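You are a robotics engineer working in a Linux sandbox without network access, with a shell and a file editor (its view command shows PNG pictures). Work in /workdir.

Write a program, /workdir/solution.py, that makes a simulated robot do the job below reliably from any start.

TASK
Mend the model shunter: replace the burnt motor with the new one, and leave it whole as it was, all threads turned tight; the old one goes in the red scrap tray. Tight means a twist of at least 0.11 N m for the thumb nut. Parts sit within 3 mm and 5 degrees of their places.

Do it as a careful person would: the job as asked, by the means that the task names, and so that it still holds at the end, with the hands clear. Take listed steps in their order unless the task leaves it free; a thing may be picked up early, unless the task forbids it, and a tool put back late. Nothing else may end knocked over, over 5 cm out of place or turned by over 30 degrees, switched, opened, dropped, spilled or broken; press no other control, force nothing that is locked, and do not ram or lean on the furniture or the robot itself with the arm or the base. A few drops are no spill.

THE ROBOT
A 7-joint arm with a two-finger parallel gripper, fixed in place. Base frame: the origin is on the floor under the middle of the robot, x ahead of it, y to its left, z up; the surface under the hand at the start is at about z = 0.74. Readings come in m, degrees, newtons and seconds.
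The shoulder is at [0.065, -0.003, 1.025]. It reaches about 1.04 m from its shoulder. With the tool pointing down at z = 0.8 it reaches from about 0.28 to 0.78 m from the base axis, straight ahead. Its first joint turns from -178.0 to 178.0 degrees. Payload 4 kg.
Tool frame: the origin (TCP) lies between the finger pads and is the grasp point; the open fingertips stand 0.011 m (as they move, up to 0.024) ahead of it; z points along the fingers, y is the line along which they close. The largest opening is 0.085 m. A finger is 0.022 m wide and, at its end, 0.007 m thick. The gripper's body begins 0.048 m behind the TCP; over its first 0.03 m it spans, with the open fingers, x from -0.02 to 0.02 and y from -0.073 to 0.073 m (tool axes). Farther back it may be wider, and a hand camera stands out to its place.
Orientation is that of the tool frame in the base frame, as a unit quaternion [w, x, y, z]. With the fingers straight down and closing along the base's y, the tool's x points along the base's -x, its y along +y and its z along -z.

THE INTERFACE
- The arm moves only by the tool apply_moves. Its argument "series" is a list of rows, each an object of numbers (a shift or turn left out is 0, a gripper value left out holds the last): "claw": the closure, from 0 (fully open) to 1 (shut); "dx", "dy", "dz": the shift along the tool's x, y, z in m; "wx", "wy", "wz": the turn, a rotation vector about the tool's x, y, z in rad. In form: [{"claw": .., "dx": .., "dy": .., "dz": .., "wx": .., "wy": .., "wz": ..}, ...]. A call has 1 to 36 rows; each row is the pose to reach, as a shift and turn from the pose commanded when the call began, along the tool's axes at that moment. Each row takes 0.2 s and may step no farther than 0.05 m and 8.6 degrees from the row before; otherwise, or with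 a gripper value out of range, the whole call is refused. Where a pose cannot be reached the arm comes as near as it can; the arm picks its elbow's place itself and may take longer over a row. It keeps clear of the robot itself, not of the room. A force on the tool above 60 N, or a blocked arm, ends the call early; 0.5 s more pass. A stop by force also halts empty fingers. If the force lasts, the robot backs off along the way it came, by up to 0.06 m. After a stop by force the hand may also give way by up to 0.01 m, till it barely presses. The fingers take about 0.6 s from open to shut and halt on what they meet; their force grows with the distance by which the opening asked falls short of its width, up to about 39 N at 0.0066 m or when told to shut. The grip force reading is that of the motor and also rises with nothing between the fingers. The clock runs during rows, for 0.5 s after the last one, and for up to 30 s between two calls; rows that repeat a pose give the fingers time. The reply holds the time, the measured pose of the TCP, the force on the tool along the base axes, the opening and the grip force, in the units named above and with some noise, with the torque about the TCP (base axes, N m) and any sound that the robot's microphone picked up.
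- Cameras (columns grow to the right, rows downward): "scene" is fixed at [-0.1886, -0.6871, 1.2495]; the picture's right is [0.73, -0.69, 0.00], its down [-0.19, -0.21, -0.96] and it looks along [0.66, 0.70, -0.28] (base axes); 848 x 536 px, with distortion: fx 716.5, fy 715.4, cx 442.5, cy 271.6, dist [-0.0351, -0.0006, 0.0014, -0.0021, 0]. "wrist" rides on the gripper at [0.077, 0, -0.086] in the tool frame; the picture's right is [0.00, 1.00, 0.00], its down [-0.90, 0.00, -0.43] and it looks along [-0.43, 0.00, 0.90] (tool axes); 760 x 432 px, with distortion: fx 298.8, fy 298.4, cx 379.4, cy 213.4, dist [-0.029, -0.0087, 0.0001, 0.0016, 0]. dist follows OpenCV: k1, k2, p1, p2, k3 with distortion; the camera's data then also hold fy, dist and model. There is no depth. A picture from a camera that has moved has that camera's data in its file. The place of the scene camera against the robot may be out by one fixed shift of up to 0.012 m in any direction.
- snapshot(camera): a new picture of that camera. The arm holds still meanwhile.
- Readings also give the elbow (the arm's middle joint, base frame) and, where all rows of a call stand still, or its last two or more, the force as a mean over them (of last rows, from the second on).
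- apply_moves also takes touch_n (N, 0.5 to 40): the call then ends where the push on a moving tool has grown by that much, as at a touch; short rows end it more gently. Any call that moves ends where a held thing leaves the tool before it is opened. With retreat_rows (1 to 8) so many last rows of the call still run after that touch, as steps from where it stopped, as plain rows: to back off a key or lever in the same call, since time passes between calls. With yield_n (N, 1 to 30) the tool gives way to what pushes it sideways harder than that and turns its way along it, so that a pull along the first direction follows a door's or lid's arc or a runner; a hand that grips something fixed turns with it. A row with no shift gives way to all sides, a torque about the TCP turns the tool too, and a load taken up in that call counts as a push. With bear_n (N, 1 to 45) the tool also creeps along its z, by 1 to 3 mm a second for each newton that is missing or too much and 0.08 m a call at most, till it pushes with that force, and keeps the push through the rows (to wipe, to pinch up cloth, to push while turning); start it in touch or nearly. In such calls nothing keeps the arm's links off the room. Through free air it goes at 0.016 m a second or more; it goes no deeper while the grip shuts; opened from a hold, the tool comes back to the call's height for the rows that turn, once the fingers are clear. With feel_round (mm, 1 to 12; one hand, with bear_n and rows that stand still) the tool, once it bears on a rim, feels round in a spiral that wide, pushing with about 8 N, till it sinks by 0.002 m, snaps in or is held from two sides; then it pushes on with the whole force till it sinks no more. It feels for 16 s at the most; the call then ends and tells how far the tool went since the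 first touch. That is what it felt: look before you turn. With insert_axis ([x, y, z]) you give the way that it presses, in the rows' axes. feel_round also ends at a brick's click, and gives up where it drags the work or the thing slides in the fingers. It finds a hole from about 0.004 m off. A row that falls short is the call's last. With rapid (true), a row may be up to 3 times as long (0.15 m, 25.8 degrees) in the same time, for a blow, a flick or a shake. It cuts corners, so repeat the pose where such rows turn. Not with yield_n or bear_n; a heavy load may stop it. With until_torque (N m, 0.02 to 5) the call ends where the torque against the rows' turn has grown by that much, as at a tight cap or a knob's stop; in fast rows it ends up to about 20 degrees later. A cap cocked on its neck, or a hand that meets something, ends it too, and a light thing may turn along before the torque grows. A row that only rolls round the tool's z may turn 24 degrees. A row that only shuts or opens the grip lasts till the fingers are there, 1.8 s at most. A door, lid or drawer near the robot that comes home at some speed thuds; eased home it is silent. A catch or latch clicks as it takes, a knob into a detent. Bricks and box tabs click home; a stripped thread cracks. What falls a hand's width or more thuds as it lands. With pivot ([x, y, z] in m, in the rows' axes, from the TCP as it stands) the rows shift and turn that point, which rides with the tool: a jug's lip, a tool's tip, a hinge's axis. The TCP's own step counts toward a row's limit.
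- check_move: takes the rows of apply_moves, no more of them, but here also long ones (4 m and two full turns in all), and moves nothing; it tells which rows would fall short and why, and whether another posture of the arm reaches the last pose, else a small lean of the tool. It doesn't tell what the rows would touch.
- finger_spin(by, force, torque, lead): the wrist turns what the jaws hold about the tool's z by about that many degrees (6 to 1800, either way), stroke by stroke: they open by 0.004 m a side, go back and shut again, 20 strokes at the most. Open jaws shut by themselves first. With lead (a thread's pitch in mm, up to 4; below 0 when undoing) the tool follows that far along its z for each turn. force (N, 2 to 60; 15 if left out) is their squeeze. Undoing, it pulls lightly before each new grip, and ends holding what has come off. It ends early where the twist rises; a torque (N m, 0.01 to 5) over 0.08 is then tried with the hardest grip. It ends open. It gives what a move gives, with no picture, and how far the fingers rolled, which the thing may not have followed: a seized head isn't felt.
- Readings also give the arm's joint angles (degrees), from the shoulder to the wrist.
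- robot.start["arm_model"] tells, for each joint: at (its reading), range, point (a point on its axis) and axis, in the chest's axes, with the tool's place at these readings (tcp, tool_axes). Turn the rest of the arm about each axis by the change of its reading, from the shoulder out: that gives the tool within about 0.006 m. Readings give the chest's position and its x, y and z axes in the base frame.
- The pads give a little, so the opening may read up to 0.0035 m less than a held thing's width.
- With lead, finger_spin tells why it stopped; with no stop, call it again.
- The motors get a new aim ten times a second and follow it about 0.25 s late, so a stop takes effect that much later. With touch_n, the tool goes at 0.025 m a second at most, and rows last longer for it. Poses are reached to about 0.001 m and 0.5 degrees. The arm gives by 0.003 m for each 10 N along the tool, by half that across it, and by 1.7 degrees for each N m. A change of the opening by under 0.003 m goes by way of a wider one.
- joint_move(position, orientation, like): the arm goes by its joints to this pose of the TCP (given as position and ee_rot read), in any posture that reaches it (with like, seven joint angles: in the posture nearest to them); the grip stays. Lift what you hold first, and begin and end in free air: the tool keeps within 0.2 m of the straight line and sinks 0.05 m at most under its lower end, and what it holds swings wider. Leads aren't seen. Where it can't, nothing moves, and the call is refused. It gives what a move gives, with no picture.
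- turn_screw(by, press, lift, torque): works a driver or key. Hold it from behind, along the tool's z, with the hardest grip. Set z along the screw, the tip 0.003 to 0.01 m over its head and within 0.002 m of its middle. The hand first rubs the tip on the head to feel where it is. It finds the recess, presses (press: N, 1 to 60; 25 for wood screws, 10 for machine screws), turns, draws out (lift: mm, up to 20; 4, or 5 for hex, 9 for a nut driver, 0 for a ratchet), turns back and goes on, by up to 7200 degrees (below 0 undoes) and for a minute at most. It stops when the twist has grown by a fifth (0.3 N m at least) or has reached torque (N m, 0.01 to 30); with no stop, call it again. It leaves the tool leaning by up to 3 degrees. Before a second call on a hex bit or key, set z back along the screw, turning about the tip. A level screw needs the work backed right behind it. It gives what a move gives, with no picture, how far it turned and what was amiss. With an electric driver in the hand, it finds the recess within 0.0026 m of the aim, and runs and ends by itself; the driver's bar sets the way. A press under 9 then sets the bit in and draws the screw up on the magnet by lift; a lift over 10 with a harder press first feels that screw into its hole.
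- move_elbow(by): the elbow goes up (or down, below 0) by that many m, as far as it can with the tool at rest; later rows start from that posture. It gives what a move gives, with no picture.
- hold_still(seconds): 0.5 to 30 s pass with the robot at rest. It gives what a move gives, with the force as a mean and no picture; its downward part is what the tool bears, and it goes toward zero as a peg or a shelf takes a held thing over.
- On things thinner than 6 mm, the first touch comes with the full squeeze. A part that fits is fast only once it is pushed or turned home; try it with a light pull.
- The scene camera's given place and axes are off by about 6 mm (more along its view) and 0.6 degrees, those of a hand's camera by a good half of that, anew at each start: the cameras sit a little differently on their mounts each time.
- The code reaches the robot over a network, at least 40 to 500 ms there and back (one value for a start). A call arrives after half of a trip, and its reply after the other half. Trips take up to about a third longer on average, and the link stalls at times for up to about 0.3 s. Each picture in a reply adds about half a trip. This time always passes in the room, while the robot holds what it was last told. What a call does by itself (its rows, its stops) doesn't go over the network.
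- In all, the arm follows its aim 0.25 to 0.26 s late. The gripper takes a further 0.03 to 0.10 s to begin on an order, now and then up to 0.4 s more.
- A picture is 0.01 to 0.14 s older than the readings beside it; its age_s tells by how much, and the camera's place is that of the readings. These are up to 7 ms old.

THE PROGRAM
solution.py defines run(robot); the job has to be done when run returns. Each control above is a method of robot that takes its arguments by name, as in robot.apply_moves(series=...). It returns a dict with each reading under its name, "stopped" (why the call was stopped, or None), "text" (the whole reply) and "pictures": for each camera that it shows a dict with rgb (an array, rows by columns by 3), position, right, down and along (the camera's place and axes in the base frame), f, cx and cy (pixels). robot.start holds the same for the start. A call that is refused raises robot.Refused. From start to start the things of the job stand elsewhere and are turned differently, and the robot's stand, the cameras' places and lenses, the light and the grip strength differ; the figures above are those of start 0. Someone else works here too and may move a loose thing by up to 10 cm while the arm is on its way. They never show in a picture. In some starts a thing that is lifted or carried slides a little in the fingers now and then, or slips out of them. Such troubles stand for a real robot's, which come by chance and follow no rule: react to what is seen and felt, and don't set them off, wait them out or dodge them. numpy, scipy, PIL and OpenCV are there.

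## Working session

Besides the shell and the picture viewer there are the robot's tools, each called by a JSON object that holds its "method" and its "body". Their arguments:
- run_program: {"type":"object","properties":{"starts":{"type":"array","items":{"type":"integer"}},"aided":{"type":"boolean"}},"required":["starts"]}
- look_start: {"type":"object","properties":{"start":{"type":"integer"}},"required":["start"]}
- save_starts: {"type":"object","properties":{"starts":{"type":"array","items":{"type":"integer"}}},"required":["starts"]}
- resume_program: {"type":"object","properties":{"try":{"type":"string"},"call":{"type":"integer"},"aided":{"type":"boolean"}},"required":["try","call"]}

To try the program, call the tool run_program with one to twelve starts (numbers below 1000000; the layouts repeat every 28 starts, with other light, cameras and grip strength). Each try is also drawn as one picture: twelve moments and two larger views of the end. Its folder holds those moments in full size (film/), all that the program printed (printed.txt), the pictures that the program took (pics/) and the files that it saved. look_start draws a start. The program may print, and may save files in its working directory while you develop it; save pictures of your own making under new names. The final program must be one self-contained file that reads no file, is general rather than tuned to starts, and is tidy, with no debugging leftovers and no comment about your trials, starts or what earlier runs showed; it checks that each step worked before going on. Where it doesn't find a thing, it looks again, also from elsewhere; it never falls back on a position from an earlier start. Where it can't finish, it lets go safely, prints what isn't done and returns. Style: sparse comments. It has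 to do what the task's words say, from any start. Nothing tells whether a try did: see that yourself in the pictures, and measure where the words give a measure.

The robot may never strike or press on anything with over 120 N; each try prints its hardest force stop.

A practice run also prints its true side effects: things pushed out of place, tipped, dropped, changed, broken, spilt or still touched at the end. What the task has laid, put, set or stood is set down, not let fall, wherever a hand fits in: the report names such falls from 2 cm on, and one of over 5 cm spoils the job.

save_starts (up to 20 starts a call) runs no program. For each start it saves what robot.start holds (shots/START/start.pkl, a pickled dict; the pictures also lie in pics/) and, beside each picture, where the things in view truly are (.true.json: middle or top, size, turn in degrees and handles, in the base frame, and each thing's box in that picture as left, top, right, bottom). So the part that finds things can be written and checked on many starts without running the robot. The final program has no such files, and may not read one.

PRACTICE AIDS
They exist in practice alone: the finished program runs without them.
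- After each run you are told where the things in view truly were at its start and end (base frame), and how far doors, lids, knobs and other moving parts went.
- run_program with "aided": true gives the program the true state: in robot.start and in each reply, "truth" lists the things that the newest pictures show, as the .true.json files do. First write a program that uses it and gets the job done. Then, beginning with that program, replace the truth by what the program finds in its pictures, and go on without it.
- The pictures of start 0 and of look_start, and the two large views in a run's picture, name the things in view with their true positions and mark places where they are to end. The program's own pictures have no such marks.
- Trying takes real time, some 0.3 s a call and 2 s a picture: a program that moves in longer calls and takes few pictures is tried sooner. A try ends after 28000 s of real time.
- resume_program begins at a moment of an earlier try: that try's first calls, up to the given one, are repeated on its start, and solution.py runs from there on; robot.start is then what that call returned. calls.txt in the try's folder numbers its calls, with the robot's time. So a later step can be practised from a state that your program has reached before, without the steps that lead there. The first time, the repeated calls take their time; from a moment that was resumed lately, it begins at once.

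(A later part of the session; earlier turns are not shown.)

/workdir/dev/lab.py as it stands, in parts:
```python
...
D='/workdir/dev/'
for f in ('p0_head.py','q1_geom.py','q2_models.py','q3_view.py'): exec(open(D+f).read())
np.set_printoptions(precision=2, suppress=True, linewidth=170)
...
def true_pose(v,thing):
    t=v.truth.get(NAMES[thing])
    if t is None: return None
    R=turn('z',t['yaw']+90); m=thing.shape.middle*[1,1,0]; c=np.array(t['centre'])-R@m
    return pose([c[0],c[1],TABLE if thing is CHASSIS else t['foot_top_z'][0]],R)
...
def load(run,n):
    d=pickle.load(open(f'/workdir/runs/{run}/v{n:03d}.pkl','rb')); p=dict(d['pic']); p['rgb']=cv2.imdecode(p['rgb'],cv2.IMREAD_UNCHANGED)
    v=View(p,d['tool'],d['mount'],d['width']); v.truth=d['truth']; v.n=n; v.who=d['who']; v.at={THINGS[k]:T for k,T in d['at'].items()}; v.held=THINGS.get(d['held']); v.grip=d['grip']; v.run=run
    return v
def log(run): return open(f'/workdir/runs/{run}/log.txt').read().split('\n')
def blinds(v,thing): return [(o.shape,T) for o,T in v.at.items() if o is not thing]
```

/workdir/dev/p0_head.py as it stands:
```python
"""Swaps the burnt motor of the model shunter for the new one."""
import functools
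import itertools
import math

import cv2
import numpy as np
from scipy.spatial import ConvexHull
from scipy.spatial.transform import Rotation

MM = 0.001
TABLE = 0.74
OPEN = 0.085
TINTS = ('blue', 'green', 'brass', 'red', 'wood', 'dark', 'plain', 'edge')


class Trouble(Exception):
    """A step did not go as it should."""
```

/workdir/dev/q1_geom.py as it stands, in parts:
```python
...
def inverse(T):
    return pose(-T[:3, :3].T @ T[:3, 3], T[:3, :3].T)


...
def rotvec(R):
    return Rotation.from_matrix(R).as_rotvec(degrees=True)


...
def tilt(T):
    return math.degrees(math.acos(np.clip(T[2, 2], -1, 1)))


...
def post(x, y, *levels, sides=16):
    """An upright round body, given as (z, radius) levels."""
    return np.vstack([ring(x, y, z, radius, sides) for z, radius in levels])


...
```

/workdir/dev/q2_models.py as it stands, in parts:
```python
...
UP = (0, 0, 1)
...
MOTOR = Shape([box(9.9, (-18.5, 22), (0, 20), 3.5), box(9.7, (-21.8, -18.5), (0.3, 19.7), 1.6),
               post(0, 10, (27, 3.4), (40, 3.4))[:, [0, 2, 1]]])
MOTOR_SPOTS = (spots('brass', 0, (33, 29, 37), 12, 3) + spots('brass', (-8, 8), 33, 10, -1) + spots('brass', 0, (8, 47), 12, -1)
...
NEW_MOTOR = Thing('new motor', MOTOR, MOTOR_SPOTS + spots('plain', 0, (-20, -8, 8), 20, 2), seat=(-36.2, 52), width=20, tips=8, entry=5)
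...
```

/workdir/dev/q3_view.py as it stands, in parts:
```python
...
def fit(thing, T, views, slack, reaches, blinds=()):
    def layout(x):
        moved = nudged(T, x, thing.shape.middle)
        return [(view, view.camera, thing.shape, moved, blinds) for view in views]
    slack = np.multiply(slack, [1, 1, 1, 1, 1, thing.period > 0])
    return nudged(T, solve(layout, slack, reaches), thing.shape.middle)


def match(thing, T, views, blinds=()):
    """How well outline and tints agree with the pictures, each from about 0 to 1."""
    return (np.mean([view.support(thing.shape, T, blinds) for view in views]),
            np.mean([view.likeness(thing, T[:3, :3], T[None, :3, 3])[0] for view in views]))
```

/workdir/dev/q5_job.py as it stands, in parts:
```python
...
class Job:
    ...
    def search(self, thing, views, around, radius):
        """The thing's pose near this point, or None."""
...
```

```bash
cd /workdir/dev; python3 - <<'EOF'
s=open('q2_models.py').read()
s=s.replace("""               post(0, 10, (27, 3.4), (40, 3.4))[:, [0, 2, 1]]])""","""               post(0, 10, (27, 3.4), (40, 3.4))[:, [0, 2, 1]]],
              [(np.array([[-6, y, 20], [6, y, 20]]), UP) for y in (-13.8, 18.8)])""")
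open('q2_models.py','w').write(s)
EOF
cat > t9.py <<'EOF'
exec(open('lab.py').read())
import re, collections
res=collections.defaultdict(list)
for run in sorted(glob.glob('/workdir/runs/012_*')):
    run=os.path.basename(run); prev=None
    for l in log(run):
        m=re.search(r'LOOK (\d+) (check_hold|reach_for)',l)
        if not m: continue
        if m[2]=='reach_for': prev=int(m[1]); continue
        if prev is None: continue
        v=load(run,int(m[1])); p=load(run,prev); prev=None
        th=v.held
        if th is None or tilt(p.at[th])>1: continue
        E=v.tool@v.grip
        if th is NEW_MOTOR:   # redo the reference with the changed model
            seen=fit(th,p.at[th],[p],(4,4,0,0,0,5),(8,5,3,2),blinds(p,th)); 
        T=fit(th,E,[v],(1,4,0,0,0,1),(12,8,5,3,2)); st=inverse(E)@T
        L=fit(th,T,[v],(1,3,3,6,0,1),(5,3,2)); sl=inverse(E)@L
        res[th.name].append(f"{run[9:]}/{v.n}:{st[1,3]/MM:.1f}({match(th,T,[v])[0]:.2f} z{sl[2,3]/MM:.1f} p{rotvec(sl[:3,:3])[0]:.0f})")
for k in res: print(k,' '.join(res[k][:16]))
EOF
python3 t9.py
```

```text
cab 0/18:-0.1(0.58 z-0.9 p0) 13/24:-0.0(0.61 z-0.7 p0) 15/24:0.2(0.61 z-1.3 p1) 25/18:0.1(0.71 z-1.0 p0) 3/24:0.1(0.63 z-0.9 p0) 7/20:0.0(0.52 z-0.8 p0)
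bonnet 0/30:0.9(0.77 z-0.6 p1) 13/30:0.1(0.82 z-0.5 p1) 15/30:0.4(0.75 z-0.6 p1) 25/24:-0.3(0.77 z-0.2 p1) 3/30:-0.1(0.80 z-0.4 p1) 7/26:0.1(0.76 z0.4 p0)
thumb nut 0/36:-0.6(0.73 z-1.6 p3) 13/36:-0.8(0.69 z-1.6 p3) 15/36:-0.9(0.74 z-1.2 p3) 15/112:0.0(0.76 z-1.0 p1) 25/30:-0.7(0.71 z-1.4 p3) 3/36:-0.7(0.73 z-1.1 p3) 7/32:-0.4(0.69 z-1.4 p3)
ballast weight 0/42:0.0(0.79 z0.5 p1) 13/42:-0.5(0.78 z0.7 p1) 15/42:1.1(0.59 z-2.2 p1) 15/106:0.5(0.77 z-1.4 p-0) 25/36:-0.6(0.82 z0.7 p1) 3/42:-0.2(0.77 z0.3 p1) 7/38:-0.4(0.80 z-0.2 p1)
circuit board 13/64:0.7(0.70 z-0.0 p-1) 15/48:-0.2(0.70 z-0.7 p-0) 15/100:0.4(0.66 z-1.4 p-1) 25/42:0.0(0.76 z-0.1 p-1) 3/52:0.3(0.72 z-0.1 p-1) 7/52:-0.2(0.75 z-0.2 p-1) 7/101:0.2(0.67 z-0.8 p-1)
new motor 13/82:-0.1(0.58 z1.4 p2) 13/91:-0.4(0.61 z0.8 p2) 13/96:-0.3(0.58 z1.3 p2) 13/101:0.4(0.58 z0.5 p3) 13/106:-0.2(0.60 z1.1 p2) 13/111:0.6(0.59 z1.9 p2) 13/116:0.1(0.59 z1.4 p2) 13/121:0.6(0.61 z1.7 p2) 15/62:-0.1(0.56 z1.0 p-1) 15/67:-0.0(0.62 z1.1 p2) 15/72:-0.2(0.64 z0.8 p2) 15/77:-0.6(0.59 z0.6 p1) 15/84:0.2(0.60 z0.6 p2) 15/89:-0.1(0.60 z0.7 p2) 15/94:0.7(0.63 z0.6 p2) 25/60:0.2(0.65 z1.5 p2)
```

```bash
cd /workdir/dev; cat > t10.py <<'EOF'
import re,glob,numpy as np
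np.set_printoptions(precision=2,suppress=True)
seqs=[]
for f in glob.glob('/workdir/runs/012_*/log.txt'):
    cur=[];groups=[]
    for l in open(f):
        m=re.search(r'#\d+ (\S+) \[([-\d.]+), ([-\d.]+), ([-\d.]+)\] h(\S+) t(\S+)',l)
        if '>> unscrew' in l or '>> screw_down' in l: groups.append([])
        if not m: continue
        if m[1]=='go<settle<regrip_nut': cur.append([float(m[i]) for i in (2,3)])
        elif cur: groups[-1].append(np.array(cur)); cur=[]
    for g in groups:
        if g:
            mean=np.vstack(g).mean(0); seqs+=[s-mean for s in g]
a=np.vstack([s[:-1] for s in seqs if len(s)>1]); b=np.vstack([s[1:] for s in seqs if len(s)>1])
print(len(a),a.std(0),b.std(0),(a*b).mean(0)/(a*a).mean(0))
for k in range(4): print(k,np.vstack([s[k] for s in seqs if len(s)>k]).std(0))
EOF
python3 t10.py; grep -h 'stopped in row' ../runs/012_start15/calls.txt | head -3 | cut -c1-400; grep -A12 '>> install' ../runs/012_start15/log.txt | sed 's/ T \[[^]]*\]//' | grep -B1 -A12 'HOLD' | cut -c1-170 | head -60
```

```text
226 [0.48 0.55] [0.51 0.52] [-0.38 -0.37]
0 [0.43 0.54]
1 [0.5  0.55]
2 [0.5  0.49]
3 [0.54 0.5 ]
 910.7 #600    match belief<check_hold<install [94] new motor [655.4, -4.5, 849.7] h0.3 t1.9 ERR [0.4, 1.6, 0.7] 0.3 truetilt 0 [0.66 0.83]
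 910.7 #600 HOLD [ 0.9  0.1 31.4] [ 0.   -0.24 -0.03] new motor [655.4, -5.4, 848.8] h0.2 t0.1 ERR [0.4, 0.7, -0.2] 0.2 truetilt 0
 910.7 #600    match belief<refine<install [94] cradle [654.6, 30.2, 740.0] h0.1 t0.0 ERR [-0.4, 0.2, -0.0] 0.1 truetilt 0 [0.4 0.6]
 914.6 #601 feel<install<bring [654.0, -7.5, 831.0] h90.2 t0.2 F [0.0, -0.7, 0.3] w20.1 g39.6 j3=-5 j7=88 
 915.5 #602 go<settle<install [655.0, -7.5, 831.0] h90.2 t0.1 F [0.4, -0.4, -0.4] w20.1 g39.9 j3=-5 j7=88 
 917.1 #603 go<settle<install [654.8, -7.8, 833.1] h90.2 t0.6 F [0.2, 0.9, -0.5] w20.1 g40.0 j3=-5 j7=89 
 918.8 #604 go<settle<install [655.0, -7.5, 829.7] h90.2 t0.4 F [0.5, 0.5, -0.8] w20.1 g39.7 j3=-5 j7=88 
 919.7 #605 go<settle<install [655.4, -7.3, 831.4] h90.2 t0.5 F [-0.3, -0.1, -1.8] w20.1 g39.8 j3=-5 j7=88 
--
 954.6 #633 >> install
 958.7 #634 go<travel<install [654.5, 6.4, 875.2] h90.5 t0.3 F [-0.13, 0.03, 0.17] w29.9 g39.3 j3=-6 j7=86 
 958.7 #634 >> check_hold
 960.0 #635 rest<look<check_hold [654.4, 6.4, 875.3] h90.5 t0.3 F [0.14, 0.43, 0.16] w29.9 g39.8 j3=-6 j7=86 
 960.0 #636 LOOK 100 check_hold<install<bring
 960.0 #636    match belief<check_hold<install [100] circuit board [654.4, 5.4, 848.9] h0.7 t0.7 ERR [0.4, -0.8, -1.1] -0.3 truetilt 0 [0.73 0.86]
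 960.0 #636 HOLD [-0.27  0.03 25.  ] [-0.    0.24 -0.3 ] circuit board [654.4, 6.0, 850.3] h0.8 t0.1 ERR [0.4, -0.2, 0.3] -0.2 truetilt 0
 960.0 #636    match belief<refine<install [100] cradle [654.8, 30.0, 740.0] h0.2 t0.0 ERR [-0.2, 0.0, -0.0] 0.2 truetilt 0 [0.62 0.51]
 961.8 #637 feel<install<bring [655.2, 5.4, 866.7] h89.9 t0.2 F [-0.3, -0.3, 0.0] w29.9 g40.0 j3=-6 j7=86 
 962.7 #638 go<settle<install [654.7, 4.4, 868.1] h90.0 t0.3 F [0.2, -0.5, -0.4] w29.9 g39.2 j3=-6 j7=86 
 963.7 #639 go<settle<install [655.0, 6.3, 866.2] h90.0 t0.3 F [0.8, 0.8, -0.3] w29.9 g39.6 j3=-6 j7=86 
 964.6 #640 go<settle<install [655.1, 4.7, 867.5] h89.4 t0.3 F [0.6, 0.4, -0.3] w29.9 g39.8 j3=-6 j7=86 
 965.6 #641 go<settle<install [654.4, 4.9, 867.6] h90.2 t0.6 F [0.7, 0.2, 0.6] w29.9 g40.1 j3=-6 j7=86 
--
1004.3 #669 >> install
1008.2 #670 go<travel<install [655.1, 30.0, 876.2] h90.2 t0.3 F [0.1, 0.05, -1.09] w28.1 g39.7 j3=-8 j7=84 
1008.2 #670 >> check_hold
1009.4 #671 rest<look<check_hold [655.1, 30.0, 876.4] h90.2 t0.3 F [-0.03, -0.12, -1.39] w28.1 g39.8 j3=-8 j7=84 
1009.4 #672 LOOK 106 check_hold<install<bring
1009.4 #672    match belief<check_hold<install [106] ballast weight [655.1, 30.3, 849.2] h0.0 t0.0 ERR [0.1, -0.7, -1.8] 0.0 truetilt 0 [0.86 0.9 ]
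1009.4 #672 HOLD [ 1.    0.05 25.81] [-0.   -0.32  0.04] ballast weight [655.1, 31.1, 850.6] h0.1 t0.0 ERR [0.1, 0.1, -0.4] 0.1 truetilt 0
1009.4 #672    match belief<refine<install [106] cradle [654.9, 30.4, 740.0] h0.1 t0.0 ERR [-0.1, 0.4, -0.0] 0.1 truetilt 0 [0.7  0.43]
1011.0 #673 feel<install<bring [654.5, 28.4, 866.5] h90.2 t0.4 F [-0.2, -0.1, -1.8] w28.1 g40.3 j3=-7 j7=84 
1011.9 #674 go<settle<install [654.9, 28.1, 869.0] h90.6 t0.3 F [0.4, 1.0, -1.0] w28.1 g39.4 j3=-8 j7=84 
1012.8 #675 go<settle<install [655.6, 29.0, 866.6] h90.2 t0.3 F [-1.4, 0.0, -2.2] w28.1 g40.6 j3=-7 j7=84 
1013.7 #676 go<settle<install [654.6, 28.3, 869.3] h90.2 t0.3 F [0.6, -0.5, -1.5] w28.1 g39.6 j3=-8 j7=84 
1014.6 #677 go<settle<install [656.2, 28.3, 867.4] h90.2 t0.3 F [0.1, 0.2, -1.1] w28.1 g39.9 j3=-8 j7=84 
--
1050.6 #705 >> install
1054.2 #706 go<travel<install [655.2, 44.9, 875.9] h90.3 t0.1 F [0.0, -0.38, -0.55] w25.3 g39.9 j3=-8 j7=82 
1054.2 #706 >> check_hold
1055.3 #707 rest<look<check_hold [655.1, 44.8, 875.6] h90.3 t0.1 F [0.01, -0.25, -0.79] w25.3 g40.2 j3=-8 j7=82 
1055.3 #708 LOOK 112 check_hold<install<bring
1055.3 #708    match belief<check_hold<install [112] thumb nut [655.0, 44.7, 848.6] h0.3 t0.6 ERR [0.0, -0.3, -0.4] 0.0 truetilt 0 [0.76 0.86]
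1055.3 #708 HOLD [ 0.29 -0.12 26.1 ] [ 0.   -0.08  0.  ] thumb nut [654.9, 45.1, 849.5] h0.3 t0.1 ERR [-0.1, 0.1, 0.5] 0.0 truetilt 0
1055.3 #708    match belief<refine<install [112] cradle [654.8, 30.2, 740.0] h0.1 t0.0 ERR [-0.2, 0.2, -0.0] 0.1 truetilt 0 [0.65 0.5 ]
1057.0 #709 feel<install<bring [655.4, 46.4, 867.6] h89.8 t0.2 F [0.1, 0.1, 0.1] w25.3 g40.1 j3=-7 j7=82 
1057.9 #710 go<settle<install [654.0, 45.4, 867.7] h90.3 t0.1 F [0.1, 0.2, -2.0] w25.3 g40.4 j3=-8 j7=82 
1058.8 #711 go<settle<install [655.4, 46.4, 868.7] h90.3 t0.1 F [-0.5, -0.2, 0.5] w25.3 g40.0 j3=-8 j7=82 
1059.7 #712 go<settle<install [656.3, 45.5, 868.5] h90.3 t0.1 F [0.5, 0.7, -1.2] w25.3 g39.9 j3=-8 j7=82 
1060.7 #713 go<settle<install [653.7, 45.9, 868.0] h90.0 t0.3 F [1.0, -0.5, -0.3] w25.3 g40.2 j3=-7 j7=82 
```

```bash
cd /workdir/runs; grep -rhoE "the commanded pose is[^\"']{0,160}" --include=*.txt . | cut -c1-170 | sort | uniq -c | sort -rn | head -5; awk '/ 919.7 /,/ 931/' 012_start15/log.txt | sed 's/ T \[[^]]*\]//' | cut -c1-170 | head -5;  for t in 965.6 1014.6 1060.7; do grep -A3 "^ *$t " 012_start15/log.txt | sed 's/ T \[[^]]*\]//' | cut -c1-150 | tail -3; done; grep -c 'roll<screw_down' 012_start15/log.txt; head -c 600 012_start15/calls.txt
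```

```text
      4 the commanded pose is now the measured one
      3 the commanded pose is now the measured one [
      1 the commanded pose is  stopped in row 3: the held thing left the tool; the commanded pose is now the measured one
 919.7 #605 go<settle<install [655.4, -7.3, 831.4] h90.2 t0.5 F [-0.3, -0.1, -1.8] w20.1 g39.8 j3=-5 j7=88 
 922.1 #606 feel<install<bring [654.9, -7.4, 823.5] h90.2 t0.5 F [0.3, 0.6, 1.0] w20.1 g39.8 j3=-5 j7=88 stopped in row 8: the force on the tool changed by as much as was
 923.2 #607 grip<let_go<install [654.8, -7.4, 823.5] h90.2 t0.5 F [0.3, -0.03, 0.06] w38.1 g0.1 j3=-5 j7=88 
 924.5 #608 feel<back_off<install [655.1, -8.2, 834.9] h90.2 t0.5 F [0.0, -0.2, -0.1] w38.1 g0.1 j3=-5 j7=88 
 925.6 #609 go<back_off<install [655.5, -8.9, 877.8] h90.2 t0.5 F [-0.6, 0.3, 0.1] w38.1 g0.0 j3=-6 j7=89 
 971.0 #642 feel<install<bring [655.4, 4.9, 837.6] h90.3 t0.3 F [0.3, -0.3, 0.4] w29.9 g39.7 j3=-6 j7=86 stopped in row 23: the force on the tool chan
 972.0 #643 grip<let_go<install [655.1, 4.4, 837.6] h90.3 t0.7 F [0.14, -0.21, 0.19] w48.1 g0.1 j3=-6 j7=86 
 973.3 #644 feel<back_off<install [654.8, 4.9, 849.4] h90.3 t0.7 F [-0.1, 0.6, 0.3] w48.1 g0.0 j3=-6 j7=86 
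1019.1 #678 feel<install<bring [655.9, 28.1, 843.4] h90.2 t0.3 F [-1.7, -0.2, 0.2] w28.1 g40.3 j3=-8 j7=84 stopped in row 19: the force on the tool ch
1020.2 #679 grip<let_go<install [655.9, 28.1, 843.4] h90.2 t0.3 F [-0.1, 0.07, 0.02] w46.0 g0.1 j3=-8 j7=84 
1021.5 #680 feel<back_off<install [655.9, 28.3, 855.4] h90.2 t0.3 F [0.5, -0.3, 1.3] w46.0 g0.0 j3=-8 j7=84 
1063.1 #714 feel<install<bring [655.3, 45.4, 860.4] h89.8 t0.3 F [0.8, 0.0, 1.0] w25.3 g40.3 j3=-7 j7=82 stopped in row 8: the force on the tool chang
1063.1 #714 >> screw_down
1064.5 #715 grip<close_on<screw_down [655.3, 45.4, 860.4] h89.8 t0.2 F [0.31, 0.18, 0.13] w25.3 g10.4 j3=-7 j7=82 
13
1 1.3 s apply_moves
2 14.2 s joint_move
3 15.9 s apply_moves
4 17.0 s hold_still
5 17.2 s snapshot
6 19.3 s apply_moves
7 20.4 s hold_still
8 20.8 s snapshot
9 27.5 s apply_moves
10 28.7 s hold_still
11 28.9 s snapshot
12 31.0 s apply_moves
13 32.1 s hold_still
14 32.3 s snapshot
15 39.3 s apply_moves
16 40.5 s hold_still
17 40.7 s snapshot
18 42.7 s apply_moves
19 43.9 s hold_still
20 44.1 s snapshot
21 47.8 s apply_moves
22 49.0 s hold_still
23 49.2 s snapshot
24 50.2 s apply_moves
25 51.1 s apply_moves
26 53.2 s joint_move
27 61.1 s apply_moves
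28 62.0 s apply_moves
29 63.2 s hold_still
30 
```

```bash
cd /workdir/dev; cat > t8.py <<'EOF'
exec(open('lab.py').read())
import re
FLAT = (4, 4, 0, 0, 0, 5)
for run in sorted(glob.glob('/workdir/runs/012_*')):
    run=os.path.basename(run); k=0
    for l in log(run):
        m=re.search(r'match belief<refine<inspect \[(\d+), (\d+)\] new motor',l)
        if m and k<2:
            a,b=int(m[1]),int(m[2]); v=load(run,b); tp=true_pose(v,NEW_MOTOR); vs=[load(run,a),v]
            if tp is None or tp[2,3]>0.76: continue
            k+=1; T0=vs[0].at[NEW_MOTOR]; s=f"{run[9:]} z{tp[2,3]:.3f} start {(T0-tp)[:3,3]/MM} t{tilt(T0):.0f}"
            for sl in ((4,4,3,5,5,8),(4,4,5,6,1,8)):
              for reaches in ((8,5,3,2),(12,8,5,3,2,2)):
                T=fit(NEW_MOTOR,T0,vs,sl,reaches); e=inverse(tp)@T; s+=f" | z{e[2,3]/MM:.1f} {rotvec(e[:3,:3])[:2].round(0)} {match(NEW_MOTOR,T,vs)[0]:.2f}"
            print(s)
EOF
python3 t8.py
```

```text
13 z0.746 start [ 2.06 -3.94 -6.  ] t0 | z-2.2 [-0. -3.] 0.52 | z-1.5 [-1. -3.] 0.65 | z-1.5 [-0. -0.] 0.51 | z-0.3 [-1. -0.] 0.63
13 z0.740 start [ 1.04 -1.75  0.  ] t0 | z-0.6 [1. 2.] 0.68 | z-0.5 [1. 2.] 0.68 | z-0.4 [1. 0.] 0.67 | z-0.3 [1. 0.] 0.67
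15 z0.740 start [-2.1   6.25  0.  ] t0 | z0.6 [-2. -0.] 0.35 | z0.1 [-2. -1.] 0.57 | z0.9 [-3.  0.] 0.35 | z1.8 [-2.  0.] 0.37
15 z0.740 start [ 0.05 -0.95  0.  ] t0 | z-0.9 [1. 3.] 0.66 | z-0.8 [1. 2.] 0.65 | z-0.5 [1. 0.] 0.64 | z-0.4 [1. 0.] 0.65
25 z0.740 start [-1.8  -0.37  0.  ] t0 | z-0.7 [-2.  1.] 0.60 | z-0.5 [-2.  1.] 0.60 | z-0.1 [-2. -0.] 0.59 | z0.0 [-2. -0.] 0.59
25 z0.740 start [-0.91  1.89  0.  ] t0 | z-0.9 [1. 2.] 0.69 | z-0.9 [1. 1.] 0.69 | z-0.8 [1. 0.] 0.69 | z-0.7 [1. 0.] 0.69
3 z0.740 start [-1.52  0.03  0.  ] t0 | z-0.8 [-4.  1.] 0.56 | z-0.7 [-4.  1.] 0.56 | z0.2 [-4. -0.] 0.55 | z0.3 [-4. -0.] 0.55
3 z0.740 start [-0.47 -1.53  0.  ] t0 | z-0.6 [1. 3.] 0.69 | z-0.5 [2. 3.] 0.69 | z-0.1 [2. 0.] 0.67 | z-0.1 [2. 0.] 0.67
7 z0.746 start [ 3.34 -5.7  -6.  ] t0 | z1.2 [-7. -1.] 0.51 | z-2.6 [1. 3.] 0.68 | z2.8 [-10.  -0.] 0.54 | z-1.5 [1. 0.] 0.66
7 z0.740 start [-0.29 -2.11  0.  ] t0 | z-0.7 [1. 2.] 0.72 | z-0.6 [1. 2.] 0.72 | z-0.4 [1. 0.] 0.71 | z-0.4 [1. 0.] 0.71
```

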